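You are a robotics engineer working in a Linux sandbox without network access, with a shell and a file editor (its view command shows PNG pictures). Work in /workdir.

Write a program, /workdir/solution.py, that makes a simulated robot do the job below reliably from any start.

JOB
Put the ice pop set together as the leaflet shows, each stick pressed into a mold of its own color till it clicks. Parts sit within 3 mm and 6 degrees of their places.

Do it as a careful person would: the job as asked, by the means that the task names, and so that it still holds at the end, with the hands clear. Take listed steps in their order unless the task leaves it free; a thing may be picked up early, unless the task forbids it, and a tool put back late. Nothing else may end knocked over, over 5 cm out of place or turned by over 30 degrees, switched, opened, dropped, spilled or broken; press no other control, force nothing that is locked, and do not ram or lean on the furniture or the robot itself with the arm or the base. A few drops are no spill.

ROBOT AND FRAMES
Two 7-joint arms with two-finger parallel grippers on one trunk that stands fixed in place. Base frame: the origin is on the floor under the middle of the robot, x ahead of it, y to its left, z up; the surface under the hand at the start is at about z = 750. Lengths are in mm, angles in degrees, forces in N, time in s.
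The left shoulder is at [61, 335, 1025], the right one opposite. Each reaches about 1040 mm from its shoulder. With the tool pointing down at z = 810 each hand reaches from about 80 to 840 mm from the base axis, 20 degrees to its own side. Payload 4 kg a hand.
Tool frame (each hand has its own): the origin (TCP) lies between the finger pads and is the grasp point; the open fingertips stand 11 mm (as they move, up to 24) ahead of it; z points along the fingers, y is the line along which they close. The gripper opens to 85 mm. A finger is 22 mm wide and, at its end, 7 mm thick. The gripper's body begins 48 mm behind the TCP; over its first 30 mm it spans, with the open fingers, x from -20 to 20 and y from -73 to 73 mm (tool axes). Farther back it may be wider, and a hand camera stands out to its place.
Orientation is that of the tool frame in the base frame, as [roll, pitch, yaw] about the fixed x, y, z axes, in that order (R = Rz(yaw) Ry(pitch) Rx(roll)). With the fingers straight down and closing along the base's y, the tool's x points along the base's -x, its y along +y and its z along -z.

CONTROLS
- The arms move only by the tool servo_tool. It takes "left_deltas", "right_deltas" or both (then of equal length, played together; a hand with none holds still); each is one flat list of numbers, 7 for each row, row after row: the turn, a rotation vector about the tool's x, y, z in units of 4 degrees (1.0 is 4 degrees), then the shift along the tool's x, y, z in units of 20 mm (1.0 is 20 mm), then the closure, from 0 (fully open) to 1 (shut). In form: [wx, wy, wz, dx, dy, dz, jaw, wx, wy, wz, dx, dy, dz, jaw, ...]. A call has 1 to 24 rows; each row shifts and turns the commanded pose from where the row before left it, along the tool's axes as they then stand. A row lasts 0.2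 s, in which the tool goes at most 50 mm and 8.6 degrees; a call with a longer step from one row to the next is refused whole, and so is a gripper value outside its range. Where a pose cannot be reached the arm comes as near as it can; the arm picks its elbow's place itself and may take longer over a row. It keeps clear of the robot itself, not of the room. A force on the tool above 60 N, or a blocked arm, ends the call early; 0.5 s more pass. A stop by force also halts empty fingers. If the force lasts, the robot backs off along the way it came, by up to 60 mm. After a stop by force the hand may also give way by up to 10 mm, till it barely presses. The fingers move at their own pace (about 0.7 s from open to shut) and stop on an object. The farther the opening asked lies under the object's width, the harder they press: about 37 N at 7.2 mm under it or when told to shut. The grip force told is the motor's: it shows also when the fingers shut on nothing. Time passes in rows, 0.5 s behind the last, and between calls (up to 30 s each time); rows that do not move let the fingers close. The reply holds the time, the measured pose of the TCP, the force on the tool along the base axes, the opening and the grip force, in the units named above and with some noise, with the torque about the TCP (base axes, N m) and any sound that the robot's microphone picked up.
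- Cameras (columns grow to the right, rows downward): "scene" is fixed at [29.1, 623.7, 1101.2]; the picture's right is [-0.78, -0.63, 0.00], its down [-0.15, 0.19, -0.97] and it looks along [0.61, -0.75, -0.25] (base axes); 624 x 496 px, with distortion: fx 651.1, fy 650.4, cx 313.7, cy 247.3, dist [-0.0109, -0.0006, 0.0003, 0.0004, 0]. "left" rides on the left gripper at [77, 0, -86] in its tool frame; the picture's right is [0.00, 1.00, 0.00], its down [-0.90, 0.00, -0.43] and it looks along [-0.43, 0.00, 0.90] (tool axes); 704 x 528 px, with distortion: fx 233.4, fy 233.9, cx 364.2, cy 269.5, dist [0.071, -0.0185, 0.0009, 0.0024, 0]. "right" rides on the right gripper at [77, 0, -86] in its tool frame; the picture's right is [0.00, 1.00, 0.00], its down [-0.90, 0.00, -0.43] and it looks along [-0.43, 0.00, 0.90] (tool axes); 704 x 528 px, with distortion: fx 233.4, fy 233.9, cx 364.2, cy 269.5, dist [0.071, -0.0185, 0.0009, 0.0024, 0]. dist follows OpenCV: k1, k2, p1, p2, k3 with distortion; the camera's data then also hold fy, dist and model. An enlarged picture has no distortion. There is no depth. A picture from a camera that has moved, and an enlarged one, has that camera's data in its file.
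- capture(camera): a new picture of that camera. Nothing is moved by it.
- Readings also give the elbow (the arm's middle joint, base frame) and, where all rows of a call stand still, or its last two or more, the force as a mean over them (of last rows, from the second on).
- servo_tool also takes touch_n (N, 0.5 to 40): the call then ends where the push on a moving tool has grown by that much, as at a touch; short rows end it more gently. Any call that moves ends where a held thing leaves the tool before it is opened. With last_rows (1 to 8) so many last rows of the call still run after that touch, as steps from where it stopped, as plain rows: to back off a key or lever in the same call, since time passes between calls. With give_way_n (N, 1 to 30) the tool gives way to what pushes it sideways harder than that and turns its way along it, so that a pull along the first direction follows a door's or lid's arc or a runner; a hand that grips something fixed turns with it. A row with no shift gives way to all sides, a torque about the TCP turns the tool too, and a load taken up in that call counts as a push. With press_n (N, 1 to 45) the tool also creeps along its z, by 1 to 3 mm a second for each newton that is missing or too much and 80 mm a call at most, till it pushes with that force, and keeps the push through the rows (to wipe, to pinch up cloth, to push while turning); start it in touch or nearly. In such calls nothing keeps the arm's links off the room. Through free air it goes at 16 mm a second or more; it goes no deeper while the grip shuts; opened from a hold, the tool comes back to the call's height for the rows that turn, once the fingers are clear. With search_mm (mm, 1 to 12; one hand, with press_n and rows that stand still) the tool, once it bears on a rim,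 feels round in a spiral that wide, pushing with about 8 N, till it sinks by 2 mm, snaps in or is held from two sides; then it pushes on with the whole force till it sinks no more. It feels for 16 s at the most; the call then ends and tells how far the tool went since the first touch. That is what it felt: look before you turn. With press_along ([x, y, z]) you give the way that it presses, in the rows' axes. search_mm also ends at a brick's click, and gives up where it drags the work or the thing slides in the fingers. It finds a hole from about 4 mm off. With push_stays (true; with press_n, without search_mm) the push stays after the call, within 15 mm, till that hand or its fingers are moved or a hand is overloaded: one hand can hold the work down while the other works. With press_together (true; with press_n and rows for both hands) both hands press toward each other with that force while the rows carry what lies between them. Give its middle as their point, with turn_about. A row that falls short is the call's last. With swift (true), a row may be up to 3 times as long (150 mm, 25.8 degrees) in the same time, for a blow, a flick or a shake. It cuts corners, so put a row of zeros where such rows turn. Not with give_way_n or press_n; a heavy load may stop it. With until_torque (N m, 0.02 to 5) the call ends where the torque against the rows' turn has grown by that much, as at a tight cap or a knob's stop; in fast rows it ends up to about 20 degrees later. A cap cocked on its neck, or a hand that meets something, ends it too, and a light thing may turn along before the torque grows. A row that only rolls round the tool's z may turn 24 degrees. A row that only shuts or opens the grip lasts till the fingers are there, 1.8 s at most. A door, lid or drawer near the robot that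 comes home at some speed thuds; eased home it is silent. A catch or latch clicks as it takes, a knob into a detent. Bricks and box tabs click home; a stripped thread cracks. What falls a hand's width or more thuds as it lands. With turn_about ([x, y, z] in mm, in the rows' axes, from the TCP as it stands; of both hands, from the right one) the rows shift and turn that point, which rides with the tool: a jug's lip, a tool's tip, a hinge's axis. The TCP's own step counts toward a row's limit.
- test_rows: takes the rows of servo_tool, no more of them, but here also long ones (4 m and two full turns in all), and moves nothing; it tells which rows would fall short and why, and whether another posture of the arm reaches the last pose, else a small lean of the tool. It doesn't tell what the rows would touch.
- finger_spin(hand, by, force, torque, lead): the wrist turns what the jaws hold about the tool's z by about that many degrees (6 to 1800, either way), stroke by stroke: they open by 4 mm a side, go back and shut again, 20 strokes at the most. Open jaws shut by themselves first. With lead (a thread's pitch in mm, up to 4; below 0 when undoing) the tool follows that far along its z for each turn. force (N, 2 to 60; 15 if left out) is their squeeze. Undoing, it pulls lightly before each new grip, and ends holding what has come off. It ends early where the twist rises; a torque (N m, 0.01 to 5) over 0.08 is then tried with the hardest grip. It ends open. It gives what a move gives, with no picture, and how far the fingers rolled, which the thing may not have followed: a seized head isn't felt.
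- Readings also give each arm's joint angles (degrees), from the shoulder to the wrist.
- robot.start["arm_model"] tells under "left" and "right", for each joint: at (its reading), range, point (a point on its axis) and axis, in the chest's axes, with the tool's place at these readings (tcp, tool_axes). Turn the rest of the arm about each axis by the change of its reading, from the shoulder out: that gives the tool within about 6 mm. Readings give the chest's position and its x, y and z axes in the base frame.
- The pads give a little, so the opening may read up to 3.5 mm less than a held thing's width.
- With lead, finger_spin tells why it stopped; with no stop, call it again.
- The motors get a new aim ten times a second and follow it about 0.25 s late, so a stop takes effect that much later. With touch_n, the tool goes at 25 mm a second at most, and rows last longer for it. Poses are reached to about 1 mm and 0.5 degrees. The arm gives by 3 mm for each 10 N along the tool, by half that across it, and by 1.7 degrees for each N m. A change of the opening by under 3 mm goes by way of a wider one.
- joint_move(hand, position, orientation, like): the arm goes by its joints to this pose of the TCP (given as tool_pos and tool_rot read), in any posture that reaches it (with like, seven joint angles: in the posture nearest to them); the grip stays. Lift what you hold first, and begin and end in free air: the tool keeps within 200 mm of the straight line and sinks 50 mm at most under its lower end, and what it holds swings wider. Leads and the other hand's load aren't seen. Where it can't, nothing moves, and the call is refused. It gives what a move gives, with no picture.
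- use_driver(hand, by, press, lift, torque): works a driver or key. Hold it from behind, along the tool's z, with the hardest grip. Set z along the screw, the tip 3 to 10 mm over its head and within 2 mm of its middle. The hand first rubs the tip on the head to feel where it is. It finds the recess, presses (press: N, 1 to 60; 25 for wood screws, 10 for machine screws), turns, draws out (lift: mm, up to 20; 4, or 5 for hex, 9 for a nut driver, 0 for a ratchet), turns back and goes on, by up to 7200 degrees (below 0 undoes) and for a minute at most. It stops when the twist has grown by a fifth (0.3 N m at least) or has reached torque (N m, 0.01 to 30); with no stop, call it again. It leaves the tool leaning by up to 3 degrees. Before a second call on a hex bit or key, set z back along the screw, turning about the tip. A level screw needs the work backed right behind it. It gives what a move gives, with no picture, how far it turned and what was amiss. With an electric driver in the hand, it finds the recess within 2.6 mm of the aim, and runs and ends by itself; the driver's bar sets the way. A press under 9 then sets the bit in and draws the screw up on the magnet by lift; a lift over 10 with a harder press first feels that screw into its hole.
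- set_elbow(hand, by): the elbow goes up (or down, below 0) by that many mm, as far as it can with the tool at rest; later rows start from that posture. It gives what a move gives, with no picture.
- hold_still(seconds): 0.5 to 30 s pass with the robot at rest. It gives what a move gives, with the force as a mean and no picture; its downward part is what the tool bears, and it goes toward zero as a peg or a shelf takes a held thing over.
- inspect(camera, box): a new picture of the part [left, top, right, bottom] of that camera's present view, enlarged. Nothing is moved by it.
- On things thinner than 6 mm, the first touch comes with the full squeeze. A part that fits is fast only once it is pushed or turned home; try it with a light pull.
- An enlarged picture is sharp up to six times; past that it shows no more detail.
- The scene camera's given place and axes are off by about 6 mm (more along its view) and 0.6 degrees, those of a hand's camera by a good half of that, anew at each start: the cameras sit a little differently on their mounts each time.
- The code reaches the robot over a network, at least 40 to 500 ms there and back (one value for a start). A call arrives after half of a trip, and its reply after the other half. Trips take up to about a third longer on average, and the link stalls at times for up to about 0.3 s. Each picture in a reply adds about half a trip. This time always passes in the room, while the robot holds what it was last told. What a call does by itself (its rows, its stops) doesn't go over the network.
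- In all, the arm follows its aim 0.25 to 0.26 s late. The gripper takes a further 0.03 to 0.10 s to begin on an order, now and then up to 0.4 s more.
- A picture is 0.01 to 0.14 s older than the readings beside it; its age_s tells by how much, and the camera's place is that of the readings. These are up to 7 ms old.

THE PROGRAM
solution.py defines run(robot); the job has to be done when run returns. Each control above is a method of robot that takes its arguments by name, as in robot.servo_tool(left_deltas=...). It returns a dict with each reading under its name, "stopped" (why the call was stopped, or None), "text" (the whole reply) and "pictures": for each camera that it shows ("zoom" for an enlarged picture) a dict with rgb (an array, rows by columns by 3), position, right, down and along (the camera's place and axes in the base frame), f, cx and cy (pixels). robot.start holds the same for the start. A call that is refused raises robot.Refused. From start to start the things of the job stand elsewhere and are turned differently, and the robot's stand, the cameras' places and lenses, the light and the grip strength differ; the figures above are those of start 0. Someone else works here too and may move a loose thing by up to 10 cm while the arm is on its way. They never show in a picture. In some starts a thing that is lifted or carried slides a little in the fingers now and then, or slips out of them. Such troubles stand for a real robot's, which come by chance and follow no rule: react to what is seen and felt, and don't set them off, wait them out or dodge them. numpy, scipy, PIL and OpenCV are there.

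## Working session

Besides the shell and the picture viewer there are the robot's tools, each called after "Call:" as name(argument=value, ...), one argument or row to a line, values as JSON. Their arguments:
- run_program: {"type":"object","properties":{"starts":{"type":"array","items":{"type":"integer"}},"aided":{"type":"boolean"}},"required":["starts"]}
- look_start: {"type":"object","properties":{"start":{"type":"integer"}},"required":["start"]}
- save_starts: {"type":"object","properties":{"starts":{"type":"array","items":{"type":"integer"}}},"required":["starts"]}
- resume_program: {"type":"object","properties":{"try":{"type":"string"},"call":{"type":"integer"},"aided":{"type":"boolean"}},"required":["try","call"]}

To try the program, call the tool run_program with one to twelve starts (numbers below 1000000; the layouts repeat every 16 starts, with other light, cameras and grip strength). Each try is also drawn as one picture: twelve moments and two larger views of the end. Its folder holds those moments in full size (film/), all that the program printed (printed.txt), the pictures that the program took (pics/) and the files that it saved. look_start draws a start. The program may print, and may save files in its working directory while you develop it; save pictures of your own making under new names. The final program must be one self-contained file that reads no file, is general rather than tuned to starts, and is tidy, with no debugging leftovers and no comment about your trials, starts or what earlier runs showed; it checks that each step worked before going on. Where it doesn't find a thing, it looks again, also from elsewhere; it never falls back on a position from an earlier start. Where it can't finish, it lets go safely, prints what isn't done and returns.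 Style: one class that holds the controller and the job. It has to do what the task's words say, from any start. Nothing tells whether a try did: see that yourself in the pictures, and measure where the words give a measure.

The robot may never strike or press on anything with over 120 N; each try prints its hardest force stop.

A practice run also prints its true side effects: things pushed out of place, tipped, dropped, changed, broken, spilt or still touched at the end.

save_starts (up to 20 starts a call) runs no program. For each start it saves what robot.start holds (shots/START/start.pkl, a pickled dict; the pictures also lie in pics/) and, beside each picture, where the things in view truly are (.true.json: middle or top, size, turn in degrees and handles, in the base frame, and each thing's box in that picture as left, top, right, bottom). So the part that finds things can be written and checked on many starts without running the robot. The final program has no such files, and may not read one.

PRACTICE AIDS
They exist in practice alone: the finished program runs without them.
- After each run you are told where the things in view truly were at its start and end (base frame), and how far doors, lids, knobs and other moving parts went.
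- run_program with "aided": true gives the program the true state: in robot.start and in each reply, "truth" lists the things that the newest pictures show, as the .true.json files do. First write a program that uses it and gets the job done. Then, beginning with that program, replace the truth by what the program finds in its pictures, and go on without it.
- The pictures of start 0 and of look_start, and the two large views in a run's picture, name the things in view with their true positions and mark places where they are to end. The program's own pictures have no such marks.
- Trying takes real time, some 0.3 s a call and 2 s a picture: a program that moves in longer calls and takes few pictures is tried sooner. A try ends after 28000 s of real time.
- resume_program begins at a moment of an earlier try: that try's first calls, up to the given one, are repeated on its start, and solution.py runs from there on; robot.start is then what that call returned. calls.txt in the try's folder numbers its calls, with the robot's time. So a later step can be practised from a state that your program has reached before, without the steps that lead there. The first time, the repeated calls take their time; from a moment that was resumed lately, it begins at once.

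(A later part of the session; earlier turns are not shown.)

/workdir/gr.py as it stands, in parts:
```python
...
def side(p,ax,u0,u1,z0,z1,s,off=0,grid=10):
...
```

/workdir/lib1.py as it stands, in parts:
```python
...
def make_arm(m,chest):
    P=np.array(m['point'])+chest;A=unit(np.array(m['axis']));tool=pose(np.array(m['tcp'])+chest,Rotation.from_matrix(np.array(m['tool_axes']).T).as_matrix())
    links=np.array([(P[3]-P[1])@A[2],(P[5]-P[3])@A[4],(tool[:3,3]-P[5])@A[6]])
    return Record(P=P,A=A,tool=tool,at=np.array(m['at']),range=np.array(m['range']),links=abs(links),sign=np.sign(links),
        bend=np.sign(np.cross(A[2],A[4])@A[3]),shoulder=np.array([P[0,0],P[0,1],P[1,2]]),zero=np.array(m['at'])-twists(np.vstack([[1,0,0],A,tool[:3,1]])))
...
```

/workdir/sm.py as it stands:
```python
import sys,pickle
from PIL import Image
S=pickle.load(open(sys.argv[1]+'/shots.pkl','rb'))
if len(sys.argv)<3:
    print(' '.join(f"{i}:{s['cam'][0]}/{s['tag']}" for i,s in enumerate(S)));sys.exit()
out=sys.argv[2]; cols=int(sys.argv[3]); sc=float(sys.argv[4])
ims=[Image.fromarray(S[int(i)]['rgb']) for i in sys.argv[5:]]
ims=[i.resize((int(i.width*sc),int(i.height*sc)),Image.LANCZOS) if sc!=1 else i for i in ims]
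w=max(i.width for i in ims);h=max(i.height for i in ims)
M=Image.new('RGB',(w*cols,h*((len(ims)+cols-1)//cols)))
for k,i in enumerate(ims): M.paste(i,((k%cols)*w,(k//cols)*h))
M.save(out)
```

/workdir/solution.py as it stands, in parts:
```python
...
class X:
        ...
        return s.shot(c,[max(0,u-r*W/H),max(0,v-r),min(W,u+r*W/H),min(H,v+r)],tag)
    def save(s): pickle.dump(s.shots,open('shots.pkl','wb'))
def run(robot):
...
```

View /workdir/v/m.png

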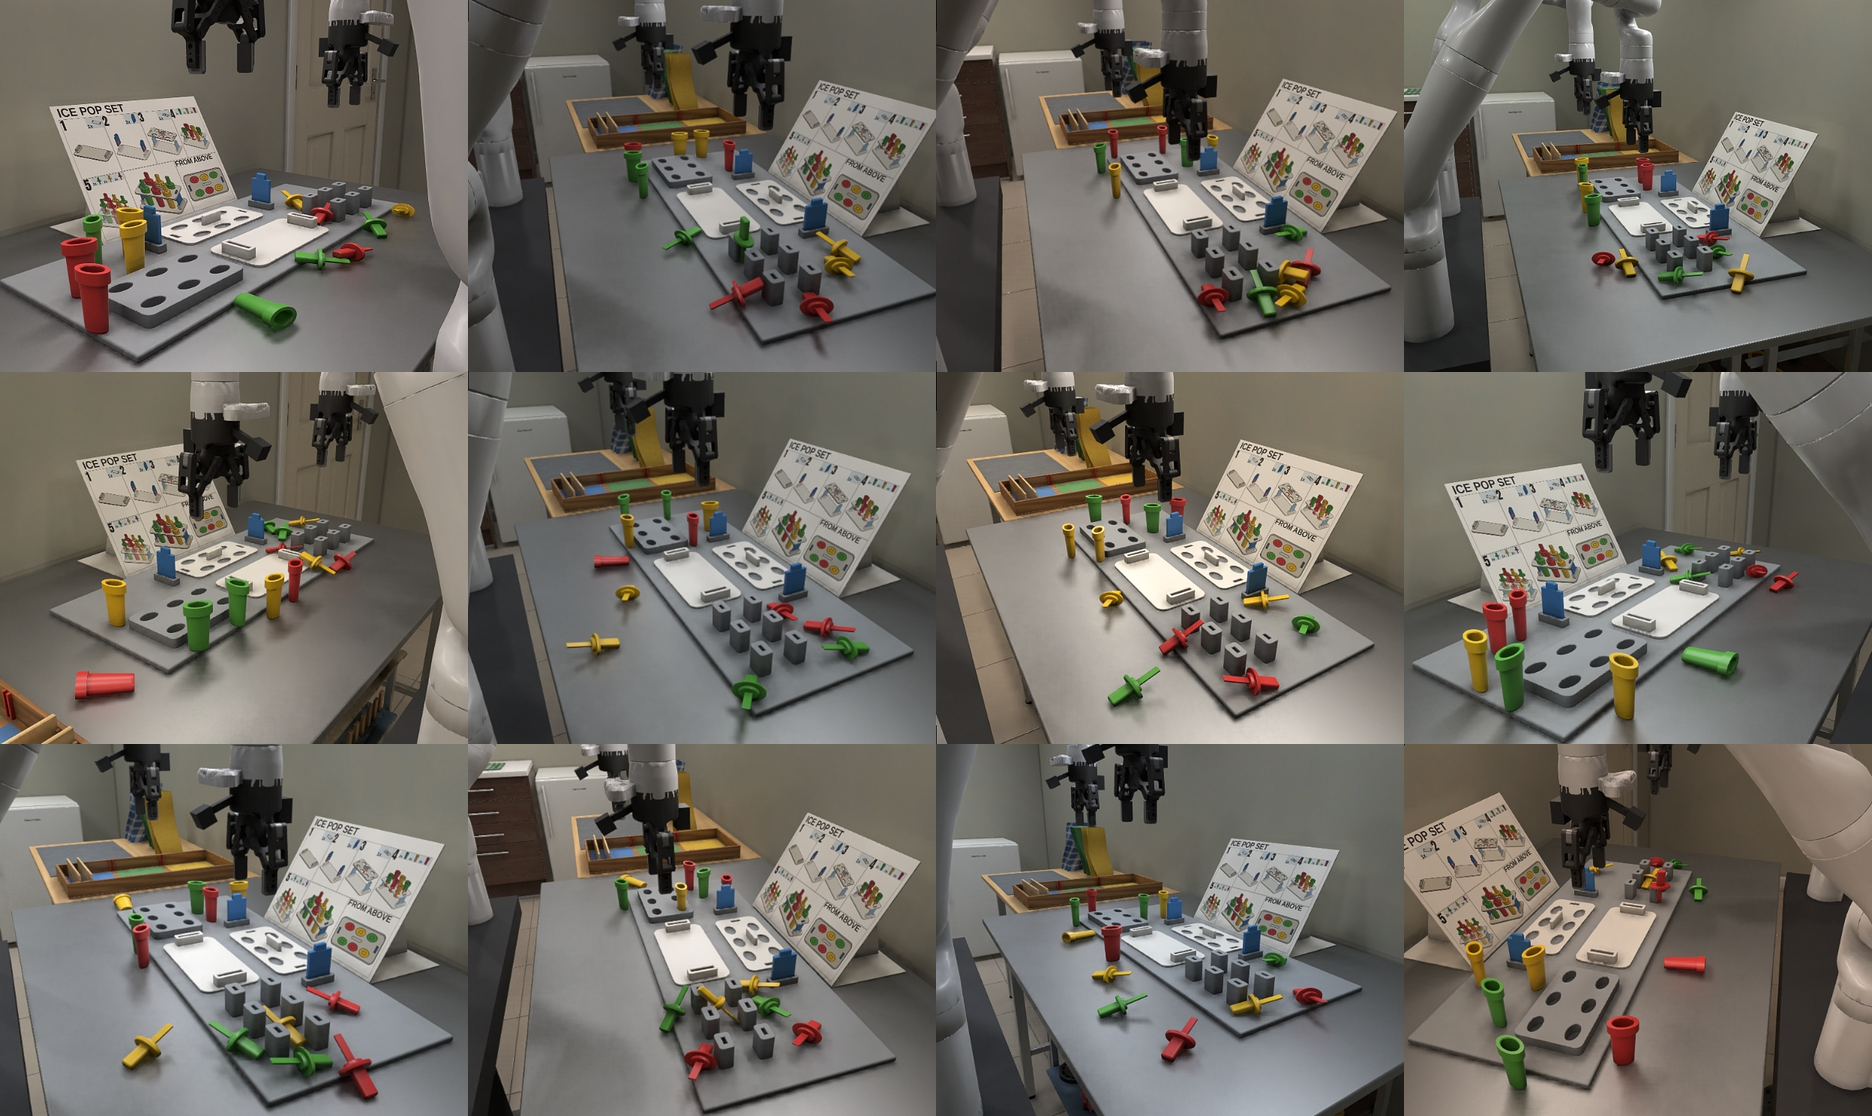

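```bash
cd /workdir && python3 - <<'E'
import pickle,numpy as np
for s in range(16):
    r=pickle.load(open(f'shots/{s}/start.pkl','rb'))
    if s==0:
        print(list(r)); print({h:r['arm_model'][h]['range'] for h in('left','right')}); print({k:v for k,v in r['pictures']['left'].items() if k!='rgb'})
    print(s,np.round(r['left_tool_pos']).astype(int),np.round(r['left_joint angles']).astype(int),np.round(r['right_tool_pos']).astype(int),np.round(r['right_joint angles']).astype(int),np.round(r['chest position']).astype(int),np.round(r['pictures']['scene']['position']).astype(int), round(r['pictures']['left']['f']),r['pictures']['left']['rgb'].shape[:2])
E
grep -h -i -m3 "refused" runs/00*/printed.txt | cut -c1-400
```

```text
['stopped', 'text', 'time', 'left_tool_pos', 'left_tool_rot', 'left_wrist_force', 'left_ft_torque', 'left_gripper_width', 'left_finger_force', 'left_joint angles', 'left_elbow', 'right_tool_pos', 'right_tool_rot', 'right_wrist_force', 'right_ft_torque', 'right_gripper_width', 'right_finger_force', 'right_joint angles', 'right_elbow', 'chest position', 'chest axes', 'pictures', 'arm_model']
{'left': [[-175.0, 175.0], [-126.0, 126.0], [-175.0, 175.0], [2.0, 145.0], [-175.0, 175.0], [-117.0, 117.0], [-175.0, 175.0]], 'right': [[-175.0, 175.0], [-126.0, 126.0], [-175.0, 175.0], [2.0, 145.0], [-175.0, 175.0], [-117.0, 117.0], [-175.0, 175.0]]}
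{'position': array([ 356.8,  151.6, 1184. ]), 'right': array([ 4.e-04,  1.e+00, -1.e-03]), 'down': array([0.9022, 0.    , 0.4312]), 'along': array([ 0.4312, -0.0011, -0.9022]), 'f': 233.4, 'cx': 364.2, 'cy': 269.5, 'fy': 233.9, 'dist': array([ 0.071 , -0.0185,  0.0009,  0.0024,  0.    ]), 'model': 'radial', 'age_s': 0.071}
0 [ 434  152 1097] [  6  16 -27  80   7  86 148] [ 474 -266 1028] [-36  33 -72  89  32  81 141] [   0    0 1025] [  29  624 1101] 233 (528, 704)
1 [ 464  283 1028] [-39  31 -73  91  30  80 144] [ 497 -220 1052] [-20  29 -57  80  24  84 144] [   0    0 1025] [ 188 -820 1211] 233 (528, 704)
2 [ 485  246 1020] [-32  37 -74  88  36  83 136] [ 512 -182  999] [-10  32 -48  82  24  76 141] [   0    0 1025] [ 262 -825 1237] 233 (528, 704)
3 [ 485  246 1045] [ -6  20 -24  85   8  77 161] [ 525 -140 1015] [  1  33 -38  75  20  79 142] [   0    0 1025] [  185 -1196  1251] 233 (528, 704)
4 [ 493  227 1008] [-10  24 -34  87  14  73 154] [ 506 -198 1028] [-14  31 -51  80  24  80 143] [   0    0 1025] [   7  804 1208] 233 (528, 704)
5 [ 460  290 1083] [-34  21 -57  84  17  84 157] [ 447 -108 1074] [ 10  21 -30  78  10  83 141] [   0    0 1025] [ 164 -744 1256] 233 (528, 704)
6 [ 492  231 1030] [ -6  22 -28  85  10  76 158] [ 492 -231 1054] [-26  32 -67  81  30  86 140] [   0    0 1025] [ 173 -833 1276] 233 (528, 704)
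7 [ 470  273 1093] [138 -42  81  83  43 101 130] [ 454  -74 1043] [ 19  24 -22  78   9  79 139] [   0    0 1025] [  71  825 1163] 233 (528, 704)
8 [ 478  259 1057] [-23  22 -48  84  16  81 155] [ 524 -144 1001] [ -2  34 -40  77  21  77 141] [   0    0 1025] [ 181 -766 1195] 233 (528, 704)
9 [ 488  239 1034] [-29  35 -71  85  33  84 138] [ 503 -206 1015] [-18  32 -56  83  27  79 141] [   0    0 1025] [ 378 -867 1282] 233 (528, 704)
10 [ 483  250 1077] [-24  24 -53  80  19  85 152] [ 434 -151 1102] [  0  17 -35  79  10  87 145] [   0    0 1025] [  92 -819 1122] 233 (528, 704)
11 [ 518  273 1012] [-32  42 -75  83  41  86 138] [ 513 -178 1048] [ -7  29 -43  75  20  83 145] [   0    0 1025] [ 230  911 1319] 233 (528, 704)
12 [ 465  281 1091] [-13  15 -27  82   7  84 167] [ 508 -194 1039] [-13  30 -50  78  23  82 144] [   0    0 1025] [ 303 1016 1188] 233 (528, 704)
13 [ 529  124 1009] [  5  33 -34  73  18  79 142] [ 419 -190 1082] [-15  15 -47  87  11  82 147] [   0    0 1025] [ 138 -919 1274] 233 (528, 704)
14 [ 301  579 1078] [ -41    5    6   96    0   80 -133] [ 420 -187 1082] [-21  18 -58  87  15  83 142] [   0    0 1025] [ 320 -929 1172] 233 (528, 704)
15 [ 400  227 1105] [ -1   7 -20  89   2  85 161] [ 512 -183 1044] [ -9  30 -46  76  22  82 144] [   0    0 1025] [ 195  841 1242] 233 (528, 704)
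REFUSED it found no way there; nothing moved [ 59.  46.  14. 138. -49. -85. -10.]
REFUSED it found no way there; nothing moved [ 58.  58.  11. 137. -51. -91. -17.]
```

View /workdir/shots/0/pics/000_left.png

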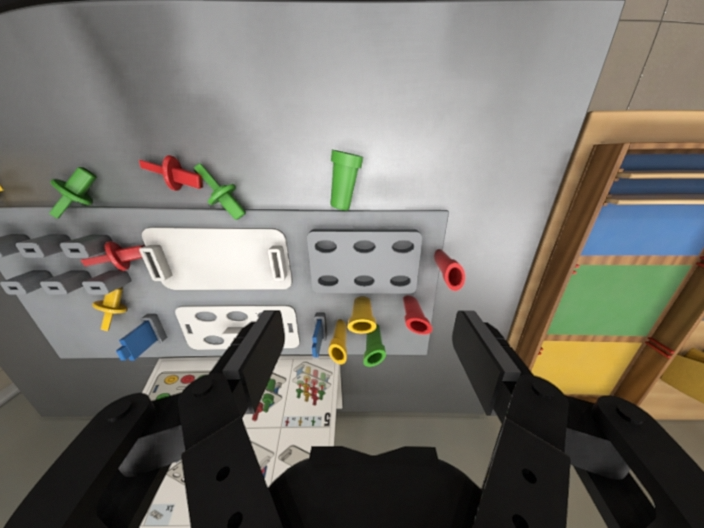

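```bash
mkdir -p /workdir/src && cd /workdir/src && cat > a_geometry.py <<'E'
"""Puts the ice pop set together in the leaflet's order: legs, rack plate, molds, sticks.

Poses are 4x4 matrices in millimetres. A part's own frame lies in its middle, with z up as
it stands in the finished set and x along its wider side.
"""
from functools import lru_cache
from itertools import product
from types import SimpleNamespace as Record

import cv2
import numpy as np
from numpy.linalg import inv, norm
from scipy import ndimage
from scipy.spatial.transform import Rotation


# ---------------------------------------------------------------------------- geometry

def pose(position=(0, 0, 0), rotation=np.eye(3)):
    position, rotation = np.asarray(position, float), np.asarray(rotation)
    frame = np.zeros(np.broadcast_shapes(position.shape[:-1], rotation.shape[:-2]) + (4, 4))
    frame[..., :3, :3], frame[..., :3, 3], frame[..., 3, 3] = rotation, position, 1
    return frame


def turn(axes, degrees):
    return Rotation.from_euler(axes, degrees, degrees=True).as_matrix()


def motion(vector):
    """The pose made of a rotation vector in degrees and a shift."""
    return pose(vector[..., 3:], Rotation.from_rotvec(vector[..., :3], degrees=True).as_matrix())


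def difference(start, end):
    """The turn and shift from one pose to another, in the axes of the first."""
    step = inv(start) @ end
    return np.r_[Rotation.from_matrix(step[:3, :3]).as_rotvec(degrees=True), step[:3, 3]]


def raised(frame, height):
    return pose(np.multiply.outer(height, (0, 0, 1))) @ frame


def apply(frame, points):
    return points @ np.swapaxes(frame[..., :3, :3], -1, -2) + frame[..., None, :3, 3]


def unit(vectors):
    return vectors / (norm(vectors, axis=-1, keepdims=True) + 1e-12)


def solid(*sections, corner=None, at=(0, 0)):
    """A convex body as a stack of rings, from sections (z, half length, half width).

    The rings are ellipses, or rectangles if a corner radius is given.
    """
    count = 11 if corner is None or corner > 5 else 4 if corner else 1
    angle = np.concatenate([np.linspace(0, np.pi / 2, count) + k * np.pi / 2 for k in range(4)])
    circle = np.stack([np.cos(angle), np.sin(angle)], 1)
    quadrant = np.repeat([(1, 1), (-1, 1), (-1, -1), (1, -1)], count, axis=0)
    rings = []
    for z, *half in sections:
        radius = np.array(half if corner is None else [min(corner, *half)] * 2)
        flat = at + quadrant * (half - radius) + radius * circle
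        rings.append(np.c_[flat, np.full(len(flat), z)])
    return np.array(rings)


def prism(half, z, corner=0, at=(0, 0)):
    return solid((z[0], *half), (z[1], *half), corner=corner, at=at)


def box(x, y, z):
    return prism((np.ptp(x) / 2, np.ptp(y) / 2), z, at=(np.mean(x), np.mean(y)))


def along_loop(loop, step):
    """Evenly spaced points round a closed line, with the number of the edge each lies on."""
    sides = np.roll(loop, -1, 0) - loop
    ends = np.r_[0, np.cumsum(norm(sides, axis=1))]
    way = np.arange(step / 2, ends[-1], step)
    edge = np.searchsorted(ends, way) - 1
    return loop[edge] + unit(sides[edge]) * (way - ends[edge])[:, None], edge


def thinned(points, step):
    return points[np.unique(np.round(points / step), axis=0, return_index=True)[1]]


def skin(solids, step):
    """Points all over some solids, about a step apart."""
    points = []
    for body in solids:
        rings = [0 * body[0] + body[0].mean(0), *body, 0 * body[0] + body[-1].mean(0)]
        points += list(body)
        for low, high in zip(rings, rings[1:]):
            for loop in np.linspace(low, high, int(norm(high - low, axis=1).max() / step) + 2):
                points.append(along_loop(loop, step)[0])
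    return thinned(np.vstack(points), .7 * step)


# -------------------------------------------------------------------- the set's shapes

HOLES = list(product((-64, 0, 64), (32, -32)))
SOCKETS = [(-108, 0), (108, 0)]
SOLIDS = {
    'foot': [prism((125, 62.5), (-13, -7), 20)]
    + [prism((10.5, 31.5), (-7, 13), at=at) for at in SOCKETS],
    'plate': [prism((122.5, 57.5), (-14, -8), 18), prism((28, 5), (-8, 14))],
    'leg': [prism((25, 4), (-42, 28)), solid((28, 12, 4), (40, 12, 4), (42, 10, 2), corner=0)],
    'mold': [solid((-43, 15.4, 8.5), (-41, 17.4, 10.5), (27, 21, 12.6)),
             prism((25.4, 15.4), (27, 43), None)],
    'stick': [prism((6.1, 1.4), (-48, -4)), prism((15.5, 9.3), (-4, 2), None),
              solid((2, 27, 16), (7, 27, 16), (8, 26, 15)),
              solid((8, 11, 5.5), (46, 11, 5.5), (48, 9, 3.5), corner=4)],
}
# The white parts are told by the rims of their upper faces; rims of openings run backwards.
RIMS = {
    'foot': [SOLIDS['foot'][0][1]]
    + [solid((12.2, 4.3, 25.4), corner=0, at=at)[0, ::-1] for at in SOCKETS],
    'plate': [SOLIDS['plate'][0][1]]
    + [solid((-8.8, 21.8, 13.1), at=at)[0, ::-1] for at in HOLES]
    + [solid((-8.8, 4.5, 12.5), corner=0, at=at)[0, ::-1] for at in SOCKETS],
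}
# The board and what is fixed to it, seen from where the foot lies: x to the right, y away.
BOARD = box((-415, 415), (-95, 245), (-25, -13))
FIXTURES = [prism((101.5, 63), (-13, 9), 12, (-271, 0))]
FIXTURES += [prism((18, 12.5), (-13, 33), 4, at) for at in product((200, 270, 340), (-35, 35))]
FIXTURES += [prism((11, 31), (-13, 1), at=(x, 155)) for x in (-175, 175)]
LEAFLET = pose((0, 248, -25), turn('x', 65))
HUES = {'red': 0, 'yellow': 45, 'green': 110, 'blue': 210}


@lru_cache(None)
def surface(kind, step):
    return skin(SOLIDS[kind], step)


# ------------------------------------------------------------------------ hand and arm

SIDES = {'left': 1, 'right': -1}
MOUNT = pose((77, 0, -86), turn('zy', (90, -25.5)))
WRIST = [prism((38, 38), (-145, -101), None), prism((46, 46), (-330, -145), None),
         box((-56, -30), (-18, 18), (-120, -82)), box((30, 101), (-16, 16), (-117, -81)),
         box((35, 75), (-46, 46), (-175, -143))]
SWIVELS = np.arange(-80, 81, 10)


def fingertip(opening):
    """How far the fingertips stand ahead of the TCP."""
    return np.sqrt(57.5 ** 2 - (opening / 2 - 5.7) ** 2) - 33


def fingers(opening):
    """Pads, their carriers and the knuckles as solids."""
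    tip = fingertip(opening)
    return [box((-half, half), side * (opening / 2 + np.array(y)), tip - np.array(back))
            for half, y, back in [(11, (0, 7), (37.5, 0)), (8, (7, 13.5), (36, 6.5)),
                                  (17, (0, 20), (44, 36))] for side in (1, -1)]


def palm(opening):
    top, wide = fingertip(opening) - 44, 62 + opening / 10
    return [solid((-101, 30, 40), (-87, 30, wide), (-55, 24, max(wide, opening / 2 + 32)),
                  (top, 20, opening / 2 + 32), corner=0)]


@lru_cache(None)
def hand_points(opening):
    """Points on the fingers, close together, and on the rest of the hand, farther apart."""
    return skin(fingers(opening), 4), skin(palm(opening) + WRIST, 16)


def twists(axes):
    """The angle about each axis of a chain, from the axis before it to the axis after it."""
    a, b, c = axes[..., :-2, :], axes[..., 1:-1, :], axes[..., 2:, :]
    return np.degrees(np.arctan2((np.cross(a, c) * b).sum(-1),
                                 (a * c).sum(-1) - (a * b).sum(-1) * (c * b).sum(-1)))


def read_arm(model, chest):
    points, axes = apply(chest, np.array(model['point'])), unit(model['axis'] @ chest[:3, :3].T)
    tool = chest @ pose(model['tcp'], np.transpose(model['tool_axes']))
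    links = (np.diff([*points[1::2], tool[:3, 3]], axis=0) * axes[2::2]).sum(1)
    return Record(points=points, axes=axes, tool=tool, links=links, at=np.array(model['at']),
                  limits=np.transpose(model['range']), shoulder=np.r_[points[0, :2], points[1, 2]],
                  bend=np.sign(np.cross(axes[2], axes[4]) @ axes[3]),
                  zero=model['at'] - twists(np.vstack([(1, 0, 0), axes, tool[:3, 1]])))


def forward(arm, angles):
    """The tool's poses and the joints' places for rows of joint angles."""
    frame, joints = np.tile(np.eye(4), (len(angles), 1, 1)), []
    for point, axis, angle in zip(arm.points, arm.axes, (angles - arm.at).T):
        joints.append(apply(frame, point[None])[:, 0])
        spin = Rotation.from_rotvec(np.outer(angle, axis), degrees=True).as_matrix()
        frame = frame @ pose(point, spin) @ pose(-point)
    return frame @ arm.tool, np.stack(joints, 1)


def postures(arm, tools):
    """The joint angles that reach each tool pose, and how strained each such posture is."""
    upper, fore, hand = abs(arm.links)
    pointing = tools[:, None, :3, 2]
    wrist = tools[:, None, :3, 3] - hand * pointing
    span, out = norm(wrist - arm.shoulder, axis=-1, keepdims=True), unit(wrist - arm.shoulder)
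    across = unit(np.cross((0, 0, 1), out))
    lean = np.arccos(np.clip((upper ** 2 + span ** 2 - fore ** 2) / (2 * upper * span), -1, 1))
    swivel = np.radians(SWIVELS)[:, None]
    elbow = arm.shoulder + upper * (np.cos(lean) * out + np.sin(lean) * (
        np.cos(swivel) * np.cross(out, across) + np.sin(swivel) * across))
    third, fifth, seventh = (np.sign(link) * unit(way) for link, way in zip(
        arm.links, (elbow - arm.shoulder, wrist - elbow, pointing)))
    angles = np.concatenate([twists(np.stack(np.broadcast_arrays(
        (1., 0, 0), arm.axes[0], second * unit(np.cross(arm.axes[0], third)), third,
        arm.bend * unit(np.cross(third, fifth)), fifth, sixth * unit(np.cross(fifth, seventh)),
        seventh, tools[:, None, :3, 1]), -2)) for second, sixth in product((1, -1), (1, -1))], 1)
    angles = (angles + arm.zero + 180) % 360 - 180
    margin = np.minimum(angles - arm.limits[0], arm.limits[1] - angles)
    strain = ((np.maximum(28 - margin, 0) / 12) ** 2).sum(-1) + np.tile(SWIVELS / 50, 4) ** 2
    strain += (np.maximum(25 - abs(angles[..., 5]), 0) / 15) ** 2
    strain += ((angles[..., :5:2] / 130) ** 2).sum(-1)
    possible = (margin.min(-1) > 7) & (span[..., 0] < upper + fore - 8) & (wrist[..., 0] > 170)
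    return angles, np.where(possible, strain, np.inf)


# ---------------------------------------------------------------------------- free room

CORNER, CELLS = np.array((-100, -900)), (1200, 1800)
MARGINS = (1, 2, 4, 7, 12)


def cells(points):
    index = np.clip(np.round(points[..., :2] - CORNER), 0, np.subtract(CELLS, 1)).astype(int)
    return index[..., 0], index[..., 1]


def piled(heights, points):
    """A height map with these points added."""
    heights = heights.copy()
    np.maximum.at(heights, cells(points), points[:, 2])
    return heights


def widened(heights):
    """A height map, widened by each of the margins."""
    return {margin: cv2.dilate(heights, cv2.getStructuringElement(
        cv2.MORPH_ELLIPSE, (2 * margin + 1, 2 * margin + 1))) for margin in MARGINS}


def headroom(heights, frames, points):
    """How far the points stay above the height map, for each pose they are put in."""
    points = apply(frames, points)
    return (points[..., 2] - heights[cells(points)]).min(-1)
E
cd /workdir && python3 - <<'E'
exec(open('src/a_geometry.py').read())
import pickle,time
print(MOUNT.round(3))
r=pickle.load(open('shots/0/start.pkl','rb'))
chest=pose(r['chest position'],np.transpose(r['chest axes']))
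arms={h:read_arm(r['arm_model'][h],chest) for h in SIDES}
for h in SIDES:
    T,j=forward(arms[h],np.array([r[h+'_joint angles']]));print(T[0,:3,3],r[h+'_tool_pos'],j[0,3],r[h+'_elbow'],arms[h].links)
    q,s=postures(arms[h],T);print(q[0,s.argmin()].round(),s.min())
print([round(fingertip(w),1) for w in (0,10,22,31,51,85)],[len(p) for p in hand_points(30)],{k:len(surface(k,1)) for k in SOLIDS})
# study: stick insertion strain
for cam in (1,-1):
  print('camera','up' if cam>0 else 'low')
  for x in (506,570,620):
    for h in ('right',):
      for a in (30,45,60,75,90):
        ys=np.arange(-184,145,41);s,c=np.sin(np.radians(a)),np.cos(np.radians(a))
        z=np.array([s,0,-c]);xx=cam*np.array([c,0,s]);R=np.array([xx,np.cross(z,xx),z]).T
        T=pose(np.c_[ys*0+x,ys,ys*0+886]-20*z,R);st=np.maximum(postures(arms[h],T)[1],postures(arms[h],raised(T,100))[1]).min(1)
        print(x,a,st.round(1))
t=time.time();postures(arms['left'],np.tile(T,(100,1,1)));print(time.time()-t,len(T)*100)
E
```

```text
[[  0.     -0.903  -0.431  77.   ]
 [  1.      0.      0.      0.   ]
 [  0.     -0.431   0.903 -86.   ]
 [  0.      0.      0.      1.   ]]
[ 433.78195831  151.88491404 1097.41283808] [433.8, 152.0, 1096.9] [ 172.38919355  325.35498937 1430.17779543] [172.9, 327.4, 1429.5] [420.77489479 314.36399675 309.50000845]
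[  4.  15. -29.  81.   7.  86. 147.] 0.0940155845537084
[ 473.77053867 -266.15914671 1027.64268524] [473.7, -266.3, 1027.9] [ 235.90989611 -467.34949775 1381.62276902] [233.1, -467.2, 1379.5] [-420.73185703 -314.34507261 -309.50004024]
[-34.  26. -64.  91.  24.  78. 147.] 0.7061903754898773
[np.float64(24.2), np.float64(24.5), np.float64(24.3), np.float64(23.7), np.float64(21.0), np.float64(11.2)] [905, 767] {'foot': 98236, 'plate': 82550, 'leg': 10675, 'mold': 13483, 'stick': 10076}
camera up
506 30 [0.9 0.5 0.3 0.3 0.3 0.3 0.3 0.3 0.3]
506 45 [inf 2.6 1.6 0.9 0.6 0.6 0.5 0.5 0.5]
506 60 [inf inf inf 2.  1.  0.7 0.7 0.8 0.7]
506 75 [inf inf inf 2.6 1.3 0.7 0.6 0.7 0.7]
506 90 [inf inf inf 2.9 1.5 0.7 0.6 0.7 0.7]
570 30 [0.3 0.2 0.2 0.2 0.2 0.2 0.2 0.2 0.2]
570 45 [1.3 0.9 0.7 0.7 0.6 0.5 0.5 0.5 0.4]
570 60 [inf 2.7 1.6 0.8 0.5 0.6 0.7 0.7 0.7]
570 75 [inf inf 2.4 1.3 0.6 0.5 0.5 0.6 0.6]
570 90 [inf inf 2.9 1.5 0.7 0.5 0.5 0.6 0.5]
620 30 [0.2 0.1 0.1 0.1 0.2 0.2 0.2 0.2 0.2]
620 45 [0.7 0.7 0.7 0.6 0.5 0.5 0.4 0.4 0.4]
620 60 [1.8 1.1 0.6 0.4 0.5 0.6 0.6 0.7 0.7]
620 75 [2.9 2.  1.1 0.5 0.4 0.4 0.5 0.5 0.6]
620 90 [inf 2.5 1.4 0.7 0.4 0.4 0.4 0.4 0.5]
camera low
506 30 [0.9 0.5 0.3 0.3 0.3 0.3 0.3 0.3 0.3]
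506 45 [inf 2.6 1.6 0.9 0.6 0.6 0.5 0.5 0.5]
506 60 [inf inf inf 2.5 1.4 0.8 0.7 0.8 0.7]
506 75 [inf inf inf 3.1 1.8 1.1 0.9 0.9 0.8]
506 90 [inf inf inf 3.4 1.9 1.1 1.  1.  1. ]
570 30 [0.3 0.2 0.2 0.2 0.2 0.2 0.2 0.2 0.2]
570 45 [1.4 0.9 0.7 0.7 0.6 0.5 0.5 0.5 0.4]
570 60 [inf 3.3 2.1 1.2 0.6 0.6 0.7 0.7 0.7]
570 75 [inf inf 3.2 2.  1.2 1.  0.9 0.7 0.6]
570 90 [inf inf 3.7 2.2 1.4 1.  1.  1.  1. ]
620 30 [0.2 0.1 0.1 0.1 0.2 0.2 0.2 0.2 0.2]
620 45 [0.7 0.7 0.7 0.6 0.5 0.5 0.4 0.4 0.4]
620 60 [2.2 1.5 0.8 0.6 0.5 0.6 0.6 0.7 0.7]
620 75 [4.  3.  2.  1.4 0.9 0.7 0.6 0.6 0.6]
620 90 [inf 3.3 2.3 1.5 1.1 1.1 1.1 1.  0.7]
0.183274507522583 900
```

```bash
cd /workdir && cat > src/core0.py <<'E'

class Trouble(Exception):
    """A step did not go as planned."""

def aimed(eye, target, heading):
    """The tool pose whose camera is at the eye and whose fingers point toward the target."""
    z = unit(np.subtract(target, eye))
    y = unit(np.cross(z, turn('z', heading)[:, 0]))
    rotation = np.array([np.cross(y, z), y, z]).T
    return pose(eye - rotation @ MOUNT[:3, 3], rotation)

def project(view, points):
    local = (points - view.pose[:3, 3]) @ view.pose[:3, :3]
    depth = np.maximum(local[..., 2:], 1)
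    return view.centre + view.f * local[..., :2] / depth, depth[..., 0]

class Assembler:
    def __init__(self, robot):
        self.robot, self.reading = robot, robot.start
        chest = pose(self.reading['chest position'], np.transpose(self.reading['chest axes']))
        self.arms = {hand: read_arm(robot.start['arm_model'][hand], chest) for hand in SIDES}
        self.mounts = dict.fromkeys(SIDES, MOUNT)
        self.closure = dict.fromkeys(SIDES, 0)
        self.held = None
        h=np.full(CELLS,870,'f4');h[880:]=1040
        self.heights=widened(h)

    def tool(self, hand):
        return pose(self.reading[f'{hand}_tool_pos'], turn('xyz', self.reading[f'{hand}_tool_rot']))

    def joints(self, hand):
        return np.array(self.reading[f'{hand}_joint angles'])

    def opening(self, hand):
        return self.reading[f'{hand}_gripper_width']

    def hop(self, hand, goal, angles):
        self.reading = self.robot.joint_move(
            hand=hand, position=goal[:3, 3].tolist(), like=angles.tolist(),
            orientation=Rotation.from_matrix(goal[:3, :3]).as_euler('xyz', degrees=True).tolist())
        if self.reading['stopped']:
            raise Trouble(f"the {hand} arm was stopped: {self.reading['stopped']}")

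    def swing(self, hand, end, goal=None):
        start = self.joints(hand)
        tools = forward(self.arms[hand], np.linspace(start, end, 21))[0]
        track = tools[:, :3, 3]
        if (norm(track - np.linspace(track[0], track[-1], 21), axis=1).max() < 150
                and track[:, 2].min() > track[[0, -1], 2].min() - 35):
            try:
                return self.hop(hand, tools[-1] if goal is None else goal, end)
            except self.robot.Refused as refusal:
                if abs(end - start).max() < 25:
                    raise Trouble(f'the {hand} arm finds no way: {refusal}') from None
        self.swing(hand, (start + end) / 2)
        self.swing(hand, end, goal)

    def passable(self, hand, start, end):
        other = next(name for name in SIDES if name != hand)
        tools, joints = forward(self.arms[hand], np.linspace(start, end, int(abs(end - start).max() / 2) + 3))
        points = thinned(np.vstack(hand_points(round(self.opening(hand)))), 10)
        room = headroom(self.heights[12], tools, points)
        links = lambda t, j: np.concatenate([np.linspace(a, b, 6, axis=1) for a, b in ((j[:, 1], j[:, 3]), (j[:, 3], j[:, 5]), (j[:, 5], t[:, :3, 3]))], 1)
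        mine = links(tools, joints)
        gap = norm(mine[:, :, None] - links(*forward(self.arms[other], self.joints(other)[None])), axis=-1).min((1, 2))
        return (room.min() > min(10, room[0] - 2, room[-1] - 2) and gap.min() > min(190, gap[0] - 5)
                and joints[:, 3:, 2].min() > 900 and mine[:, 12:, 0].min() > 150)

    def travel(self, hand, goals):
        start, goals = self.joints(hand), np.reshape(goals, (-1, 4, 4))
        angles, strain = postures(self.arms[hand], goals)
        cost = strain + abs(angles - start).max(-1) / 50
        for index in np.argsort(cost, axis=None)[:6]:
            which, posture = np.unravel_index(index, cost.shape)
            end = angles[which, posture]
            if np.isinf(cost[which, posture]):
                break
            if self.passable(hand, start, end):
                return self.swing(hand, end, goals[which])
            vias = (start + end) / 2 + np.random.default_rng(0).normal(size=(150, 7)) * np.linspace(5, 45, 150)[:, None]
            for via in np.clip(vias, self.arms[hand].limits[0] + 12, self.arms[hand].limits[1] - 12):
                if self.passable(hand, start, via) and self.passable(hand, via, end):
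                    print('via')
                    self.swing(hand, via)
                    return self.swing(hand, end, goals[which])
        raise Trouble(f'the {hand} arm has no free way')

    def look(self, hand, target, radius):
        lens = self.robot.start['pictures'][hand]
        view = Record(pose=self.tool(hand) @ self.mounts[hand], f=lens['f'], centre=np.array([lens['cx'], lens['cy']]))
        pixels = project(view, target + solid((0, radius, radius))[0] @ self.tool(hand)[:3, :3].T)[0]
        frame = np.clip([pixels.min(0), pixels.max(0)], 0, lens['rgb'].shape[1::-1]).astype(int)
        reply = self.robot.inspect(camera=hand, box=frame.ravel().tolist())
        picture = dict(reply['pictures']['zoom'])
        picture.update(hand=hand, tool=self.tool(hand), opening=self.opening(hand), truth=reply.get('truth'), box=frame)
        return picture

def run(robot):
    import pickle,time,json,glob,os
    t0=time.time();print('wall',t0)
    a=Assembler(robot);S=[]
    foot=[t for t in robot.start['truth'] if 'foot' in t['name']][0]['centre'];x0,y0=foot[:2]
    def park(h): a.travel(h,[aimed((330,560*SIDES[h],1150),(380,520*SIDES[h],750),k) for k in range(0,360,45)])
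    try:
        park('right')
        for h,s in SIDES.items():
            for ex,ey in ((330,500),(560,480),(600,270),(340,280),(350,60),(600,40)):
                tg=np.array([ex*.55+240,ey*s*.85,770])
                a.travel(h,[aimed((ex,ey*s,1085),tg,k) for k in range(0,360,45)]);S.append(a.look(h,tg,330));S[-1]['tag']='survey'
                print(h,a.reading['time'],a.joints(h).round())
            tg=np.array([x0+70,y0,775])
            for off,k in (((-60,130*s,230),-90*s),((-20,0,190),0),((-170,0,170),90*s)):
                a.travel(h,aimed(tg+off,tg,k));S.append(a.look(h,tg,170));S[-1]['tag']='cal'
                print(h,a.reading['time'],a.joints(h).round())
            if h=='right':
                L=pose((x0,y0,775),turn('z',-90))@LEAFLET;tg=apply(L,np.array([[110,80,0.]]))[0]
                a.travel(h,[aimed(tg+(-300,0,200),tg,k) for k in (90,180,270)]);S.append(a.look(h,apply(L,np.array([[0,150,0.]]))[0],260));S[-1]['tag']='leaf';S.append(a.look(h,tg,110));S[-1]['tag']='leaf'
            else: park(h)
    except Trouble as e: print('TROUBLE',e)
    pickle.dump(S,open('shots.pkl','wb'));print('wall',time.time()-t0,a.reading['time'])
E
cat src/a_geometry.py src/core0.py > solution.py
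```

```text
(no output)
```

Call:
run_program(
  starts=[0,7,14],
  aided=true,
)

```text
start 0: the program ran to its end; ended at 93 s after 45 calls; force stops 0; side effects: none; picture: runs/008_start0/film.png
truly, at the start (base frame, mm): blue stand leg middle [693.0, 55.0, 804.0], turned -90.0 degrees; blue stand leg middle [693.0, -295.0, 804.0], turned -90.0 degrees; white rack plate middle [698.0, -120.0, 776.0], turned -90.0 degrees; red ice pop mold middle [628.0, 247.0, 805.0], turned 63.0 degrees; yellow ice pop mold middle [694.0, 100.0, 805.0], turned -161.0 degrees; green ice pop mold middle [396.0, 115.0, 763.0], turned 78.0 degrees; green ice pop mold middle [704.0, 170.0, 805.0], turned 135.0 degrees; red ice pop mold middle [530.0, 294.0, 805.0], turned -165.0 degrees; yellow ice pop mold middle [629.0, 146.0, 805.0], turned 92.0 degrees; red ice pop stick middle [525.0, -292.0, 779.0], turned -171.0 degrees; yellow ice pop stick middle [636.0, -350.0, 779.0], turned -112.0 degrees; green ice pop stick middle [421.0, -326.0, 767.0], turned -134.0 degrees; green ice pop stick middle [414.0, -91.0, 766.0], turned -56.0 degrees; red ice pop stick middle [387.0, -159.0, 766.0], turned -14.0 degrees; yellow ice pop stick middle [410.0, -464.0, 767.0], turned 2.0 degrees; ice pop stand foot middle [538.0, -120.0, 775.0], turned -90.0 degrees
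truly, at the end (base frame, mm): blue stand leg middle [693.0, 55.0, 804.0], turned -90.0 degrees; blue stand leg middle [693.0, -295.0, 804.0], turned -90.0 degrees; white rack plate middle [698.0, -120.0, 776.0], turned -90.0 degrees; red ice pop mold middle [628.0, 247.0, 805.0], turned 63.0 degrees; yellow ice pop mold middle [694.0, 100.0, 805.0], turned -161.0 degrees; green ice pop mold middle [396.0, 115.0, 763.0], turned 78.0 degrees; green ice pop mold middle [704.0, 170.0, 805.0], turned 135.0 degrees; red ice pop mold middle [530.0, 294.0, 805.0], turned -165.0 degrees; yellow ice pop mold middle [629.0, 146.0, 805.0], turned 92.0 degrees; red ice pop stick middle [525.0, -292.0, 779.0], turned -171.0 degrees; yellow ice pop stick middle [636.0, -350.0, 779.0], turned -112.0 degrees; green ice pop stick middle [421.0, -326.0, 767.0], turned -134.0 degrees; green ice pop stick middle [414.0, -91.0, 766.0], turned -56.0 degrees; red ice pop stick middle [387.0, -159.0, 766.0], turned -14.0 degrees; yellow ice pop stick middle [410.0, -464.0, 767.0], turned 2.0 degrees; ice pop stand foot middle [538.0, -120.0, 775.0], turned -90.0 degrees
wall 1797884072.6506677
left 6.8 [-58.   7.   2. 117. -24.  62. 118.]
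left 9.9 [-30.  31.  -1.  76. -10.  82.  75.]
left 12.4 [-12.  38. -15.  64.   2.  84.  89.]
left 17.2 [-10.  -1.  -2. 117. -12.  50. 148.]
left 19.8 [ 21.  18. -27.  94.  20.  60. 126.]
left 23.4 [ 25.  43.  11.  53. -10.  90.  74.]
left 27.3 [ 16.  35.  -3.  98. -42.  32. 109.]
via
left 36.8 [ 52.  51.  13.  60.  -6.  65. -42.]
left 44.8 [  60.   51.  -13.   77. -112.  -56.  -20.]
right 55.4 [-60.   7.  -0. 117. -23.  62. 118.]
right 58.6 [-30.  31.  -1.  76. -10.  82.  76.]
right 61.1 [-12.  38. -15.  64.   2.  84.  89.]
right 65.1 [-11.  -1.  -3. 117. -12.  50. 148.]
right 67.7 [ 19.  18. -28.  94.  20.  60. 126.]
right 72.1 [ 25.  43.  10.  53. -10.  90.  74.]
right 75.8 [-22.  34. -15. 100. -33.  43. 128.]
via
right 85.0 [ 37.  34.  17.  96. -10.  46. -16.]
right 90.0 [ 52.  31.   0. 122. -84. -34. -50.]
wall 132.0249001979828 92.6

start 7: the program ran to its end; ended at 96 s after 46 calls; force stops 0; side effects: none; picture: runs/008_start7/film.png
truly, at the start (base frame, mm): blue stand leg middle [693.0, 205.0, 804.0], turned -90.0 degrees; blue stand leg middle [693.0, -145.0, 804.0], turned -90.0 degrees; white rack plate middle [698.0, 30.0, 776.0], turned -90.0 degrees; red ice pop mold middle [686.0, 347.0, 805.0], turned -1.0 degrees; yellow ice pop mold middle [417.0, 354.0, 793.0], turned -16.0 degrees; green ice pop mold middle [378.0, 168.0, 763.0], turned 91.0 degrees; green ice pop mold middle [547.0, 438.0, 805.0], turned 103.0 degrees; red ice pop mold middle [697.0, 286.0, 805.0], turned -43.0 degrees; yellow ice pop mold middle [624.0, 435.0, 805.0], turned 162.0 degrees; red ice pop stick middle [391.0, -257.0, 767.0], turned 164.0 degrees; yellow ice pop stick middle [557.0, -407.0, 770.0], turned 88.0 degrees; green ice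 pop stick middle [689.0, -330.0, 779.0], turned 76.0 degrees; green ice pop stick middle [576.0, -132.0, 779.0], turned 115.0 degrees; red ice pop stick middle [459.0, -256.0, 779.0], turned -141.0 degrees; yellow ice pop stick middle [685.0, -208.0, 779.0], turned -126.0 degrees; ice pop stand foot middle [538.0, 30.0, 775.0], turned -90.0 degrees
truly, at the end (base frame, mm): blue stand leg middle [693.0, 205.0, 804.0], turned -90.0 degrees; blue stand leg middle [693.0, -145.0, 804.0], turned -90.0 degrees; white rack plate middle [698.0, 30.0, 776.0], turned -90.0 degrees; red ice pop mold middle [686.0, 347.0, 805.0], turned -1.0 degrees; yellow ice pop mold middle [417.0, 354.0, 793.0], turned -16.0 degrees; green ice pop mold middle [378.0, 168.0, 763.0], turned 91.0 degrees; green ice pop mold middle [547.0, 438.0, 805.0], turned 103.0 degrees; red ice pop mold middle [697.0, 286.0, 805.0], turned -43.0 degrees; yellow ice pop mold middle [624.0, 435.0, 805.0], turned 162.0 degrees; red ice pop stick middle [391.0, -257.0, 767.0], turned 164.0 degrees; yellow ice pop stick middle [557.0, -407.0, 770.0], turned 88.0 degrees; green ice pop stick middle [689.0, -330.0, 779.0], turned 76.0 degrees; green ice pop stick middle [576.0, -132.0, 779.0], turned 115.0 degrees; red ice pop stick middle [459.0, -256.0, 779.0], turned -141.0 degrees; yellow ice pop stick middle [685.0, -208.0, 779.0], turned -126.0 degrees; ice pop stand foot middle [538.0, 30.0, 775.0], turned -90.0 degrees
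wall 1797884072.6768394
left 7.4 [ 74. -21. 116. 109.  -2.  58. 136.]
left 12.3 [-12.  33.  31.  76. -25.  86.  88.]
left 15.0 [  4.  37.  17.  65. -16.  86. 102.]
left 19.2 [ -2.  -1.   5. 117. -12.  50. 148.]
left 22.0 [ 19.  18. -29.  94.  21.  60. 125.]
left 25.8 [ 25.  43.  10.  53. -10.  90.  74.]
left 29.9 [-13.  34. -18. 102. -33.  35. 118.]
via
left 39.4 [ 44.  39.  15.  86.  -8.  51. -28.]
left 46.2 [  60.   37.   -0.  108. -100.  -39.  -37.]
right 56.3 [-16.   9.  51. 118. -30.  66. 126.]
right 59.7 [-19.  31.  18.  76. -19.  83.  83.]
right 61.7 [-5. 37. -1. 64. -6. 84. 95.]
right 65.6 [-10.  -1.  -3. 117. -12.  50. 148.]
right 68.4 [ 19.  18. -28.  95.  21.  60. 125.]
right 72.2 [ 25.  43.  11.  53. -10.  90.  74.]
right 76.0 [  5.  33.  -2. 102. -46.  37. 122.]
via
right 86.0 [ 48.  43.  15.  77.  -8.  56. -33.]
right 93.4 [  54.   43.  -14.   96. -103.  -50.  -32.]
wall 132.06441378593445 95.4

start 14: the program crashed; ended at 0 s after 0 calls; force stops 0; side effects: none; picture: runs/008_start14/film.png
truly, at the start (base frame, mm): blue stand leg middle [743.0, 205.0, 804.0], turned -90.0 degrees; blue stand leg middle [743.0, -145.0, 804.0], turned -90.0 degrees; white rack plate middle [748.0, 30.0, 776.0], turned -90.0 degrees; red ice pop mold middle [624.0, 369.0, 805.0], turned 87.0 degrees; yellow ice pop mold middle [497.0, 272.0, 805.0], turned 112.0 degrees; green ice pop mold middle [684.0, 374.0, 805.0], turned 96.0 degrees; green ice pop mold middle [748.0, 292.0, 805.0], turned 77.0 degrees; red ice pop mold middle [547.0, 435.0, 805.0], turned 10.0 degrees; yellow ice pop mold middle [623.0, 230.0, 805.0], turned -90.0 degrees; red ice pop stick middle [594.0, -407.0, 768.0], turned 49.0 degrees; yellow ice pop stick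 middle [701.0, -206.0, 779.0], turned 111.0 degrees; green ice pop stick middle [508.0, -154.0, 779.0], turned -77.0 degrees; green ice pop stick middle [680.0, -361.0, 779.0], turned 135.0 degrees; red ice pop stick middle [590.0, -284.0, 779.0], turned 3.0 degrees; yellow ice pop stick middle [493.0, -250.0, 777.0], turned -71.0 degrees; tray divider middle [438.0, 791.0, 788.0], turned -90.0 degrees
truly, at the end (base frame, mm): blue stand leg middle [743.0, 205.0, 804.0], turned -90.0 degrees; blue stand leg middle [743.0, -145.0, 804.0], turned -90.0 degrees; white rack plate middle [748.0, 30.0, 776.0], turned -90.0 degrees; red ice pop mold middle [624.0, 369.0, 805.0], turned 87.0 degrees; yellow ice pop mold middle [497.0, 272.0, 805.0], turned 112.0 degrees; green ice pop mold middle [684.0, 374.0, 805.0], turned 96.0 degrees; green ice pop mold middle [748.0, 292.0, 805.0], turned 77.0 degrees; red ice pop mold middle [547.0, 435.0, 805.0], turned 10.0 degrees; yellow ice pop mold middle [623.0, 230.0, 805.0], turned -90.0 degrees; red ice pop stick middle [594.0, -407.0, 768.0], turned 49.0 degrees; yellow ice pop stick middle [701.0, -206.0, 779.0], turned 111.0 degrees; green ice pop stick middle [508.0, -154.0, 779.0], turned -77.0 degrees; green ice pop stick middle [680.0, -361.0, 779.0], turned 135.0 degrees; red ice pop stick middle [590.0, -284.0, 779.0], turned 3.0 degrees; yellow ice pop stick middle [493.0, -250.0, 777.0], turned -71.0 degrees; tray divider middle [438.0, 791.0, 788.0], turned -90.0 degrees
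wall 1797884072.6891804
Traceback (most recent call last):
  File "solution.py", line 357, in run
    foot=[t for t in robot.start['truth'] if 'foot' in t['name']][0]['centre'];x0,y0=foot[:2]
         ~~~~~~~~~~~~~~~~~~~~~~~~~~~~~~~~~~~~~~~~~~~~~~~~~~~~~~~~^^^
IndexError: list index out of range
```

```bash
cd /workdir; ls runs; grep -H wall runs/*/printed.txt
```

```text
002_start0
003_start0
004_start0
005_start0
006_start0
007_start0
008_start0
008_start14
008_start7
runs/008_start0/printed.txt:wall 1797884072.6506677
runs/008_start0/printed.txt:wall 132.0249001979828 92.6
runs/008_start14/printed.txt:wall 1797884072.6891804
runs/008_start7/printed.txt:wall 1797884072.6768394
runs/008_start7/printed.txt:wall 132.06441378593445 95.4
```

```bash
cd /workdir && python3 - <<'E'
s=open('src/core0.py').read()
s=s.replace("""    foot=[t for t in robot.start['truth'] if 'foot' in t['name']][0]['centre'];x0,y0=foot[:2]\n""","")
s=s.replace("""            tg=np.array([x0+70,y0,775])""","""            x0,y0=[t for p in S for t in p['truth'] if 'foot' in t['name']][0]['centre'][:2]
            tg=np.array([x0+70,y0,775])""")
s=s.replace("                print(h,a.reading['time'],a.joints(h).round())\n","").replace("print('via')","pass").replace(";print('wall',t0)","")
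open('src/core0.py','w').write(s)
E
cat src/a_geometry.py src/core0.py > solution.py; python3 sm.py runs/008_start0 v/m.png 4 0.66 0 1 2 3 4 5 6 7 8 15 16 17 18 19; python3 -c "
import pickle
S=pickle.load(open('runs/008_start0/shots.pkl','rb'));print([(s['rgb'].shape[:2],round(s['f']),s['box'].ravel().tolist()) for s in S][:10])"
```

```text
[((525, 704), 302, [76, 0, 651, 349]), ((525, 704), 287, [62, 0, 665, 354]), ((525, 704), 281, [57, 0, 672, 356]), ((525, 704), 294, [68, 0, 659, 351]), ((525, 704), 290, [64, 0, 662, 353]), ((525, 704), 278, [54, 0, 676, 357]), ((525, 704), 435, [193, 0, 533, 296]), ((525, 704), 341, [108, 0, 618, 337]), ((525, 704), 416, [169, 0, 558, 309]), ((525, 704), 304, [78, 0, 650, 349])]
```

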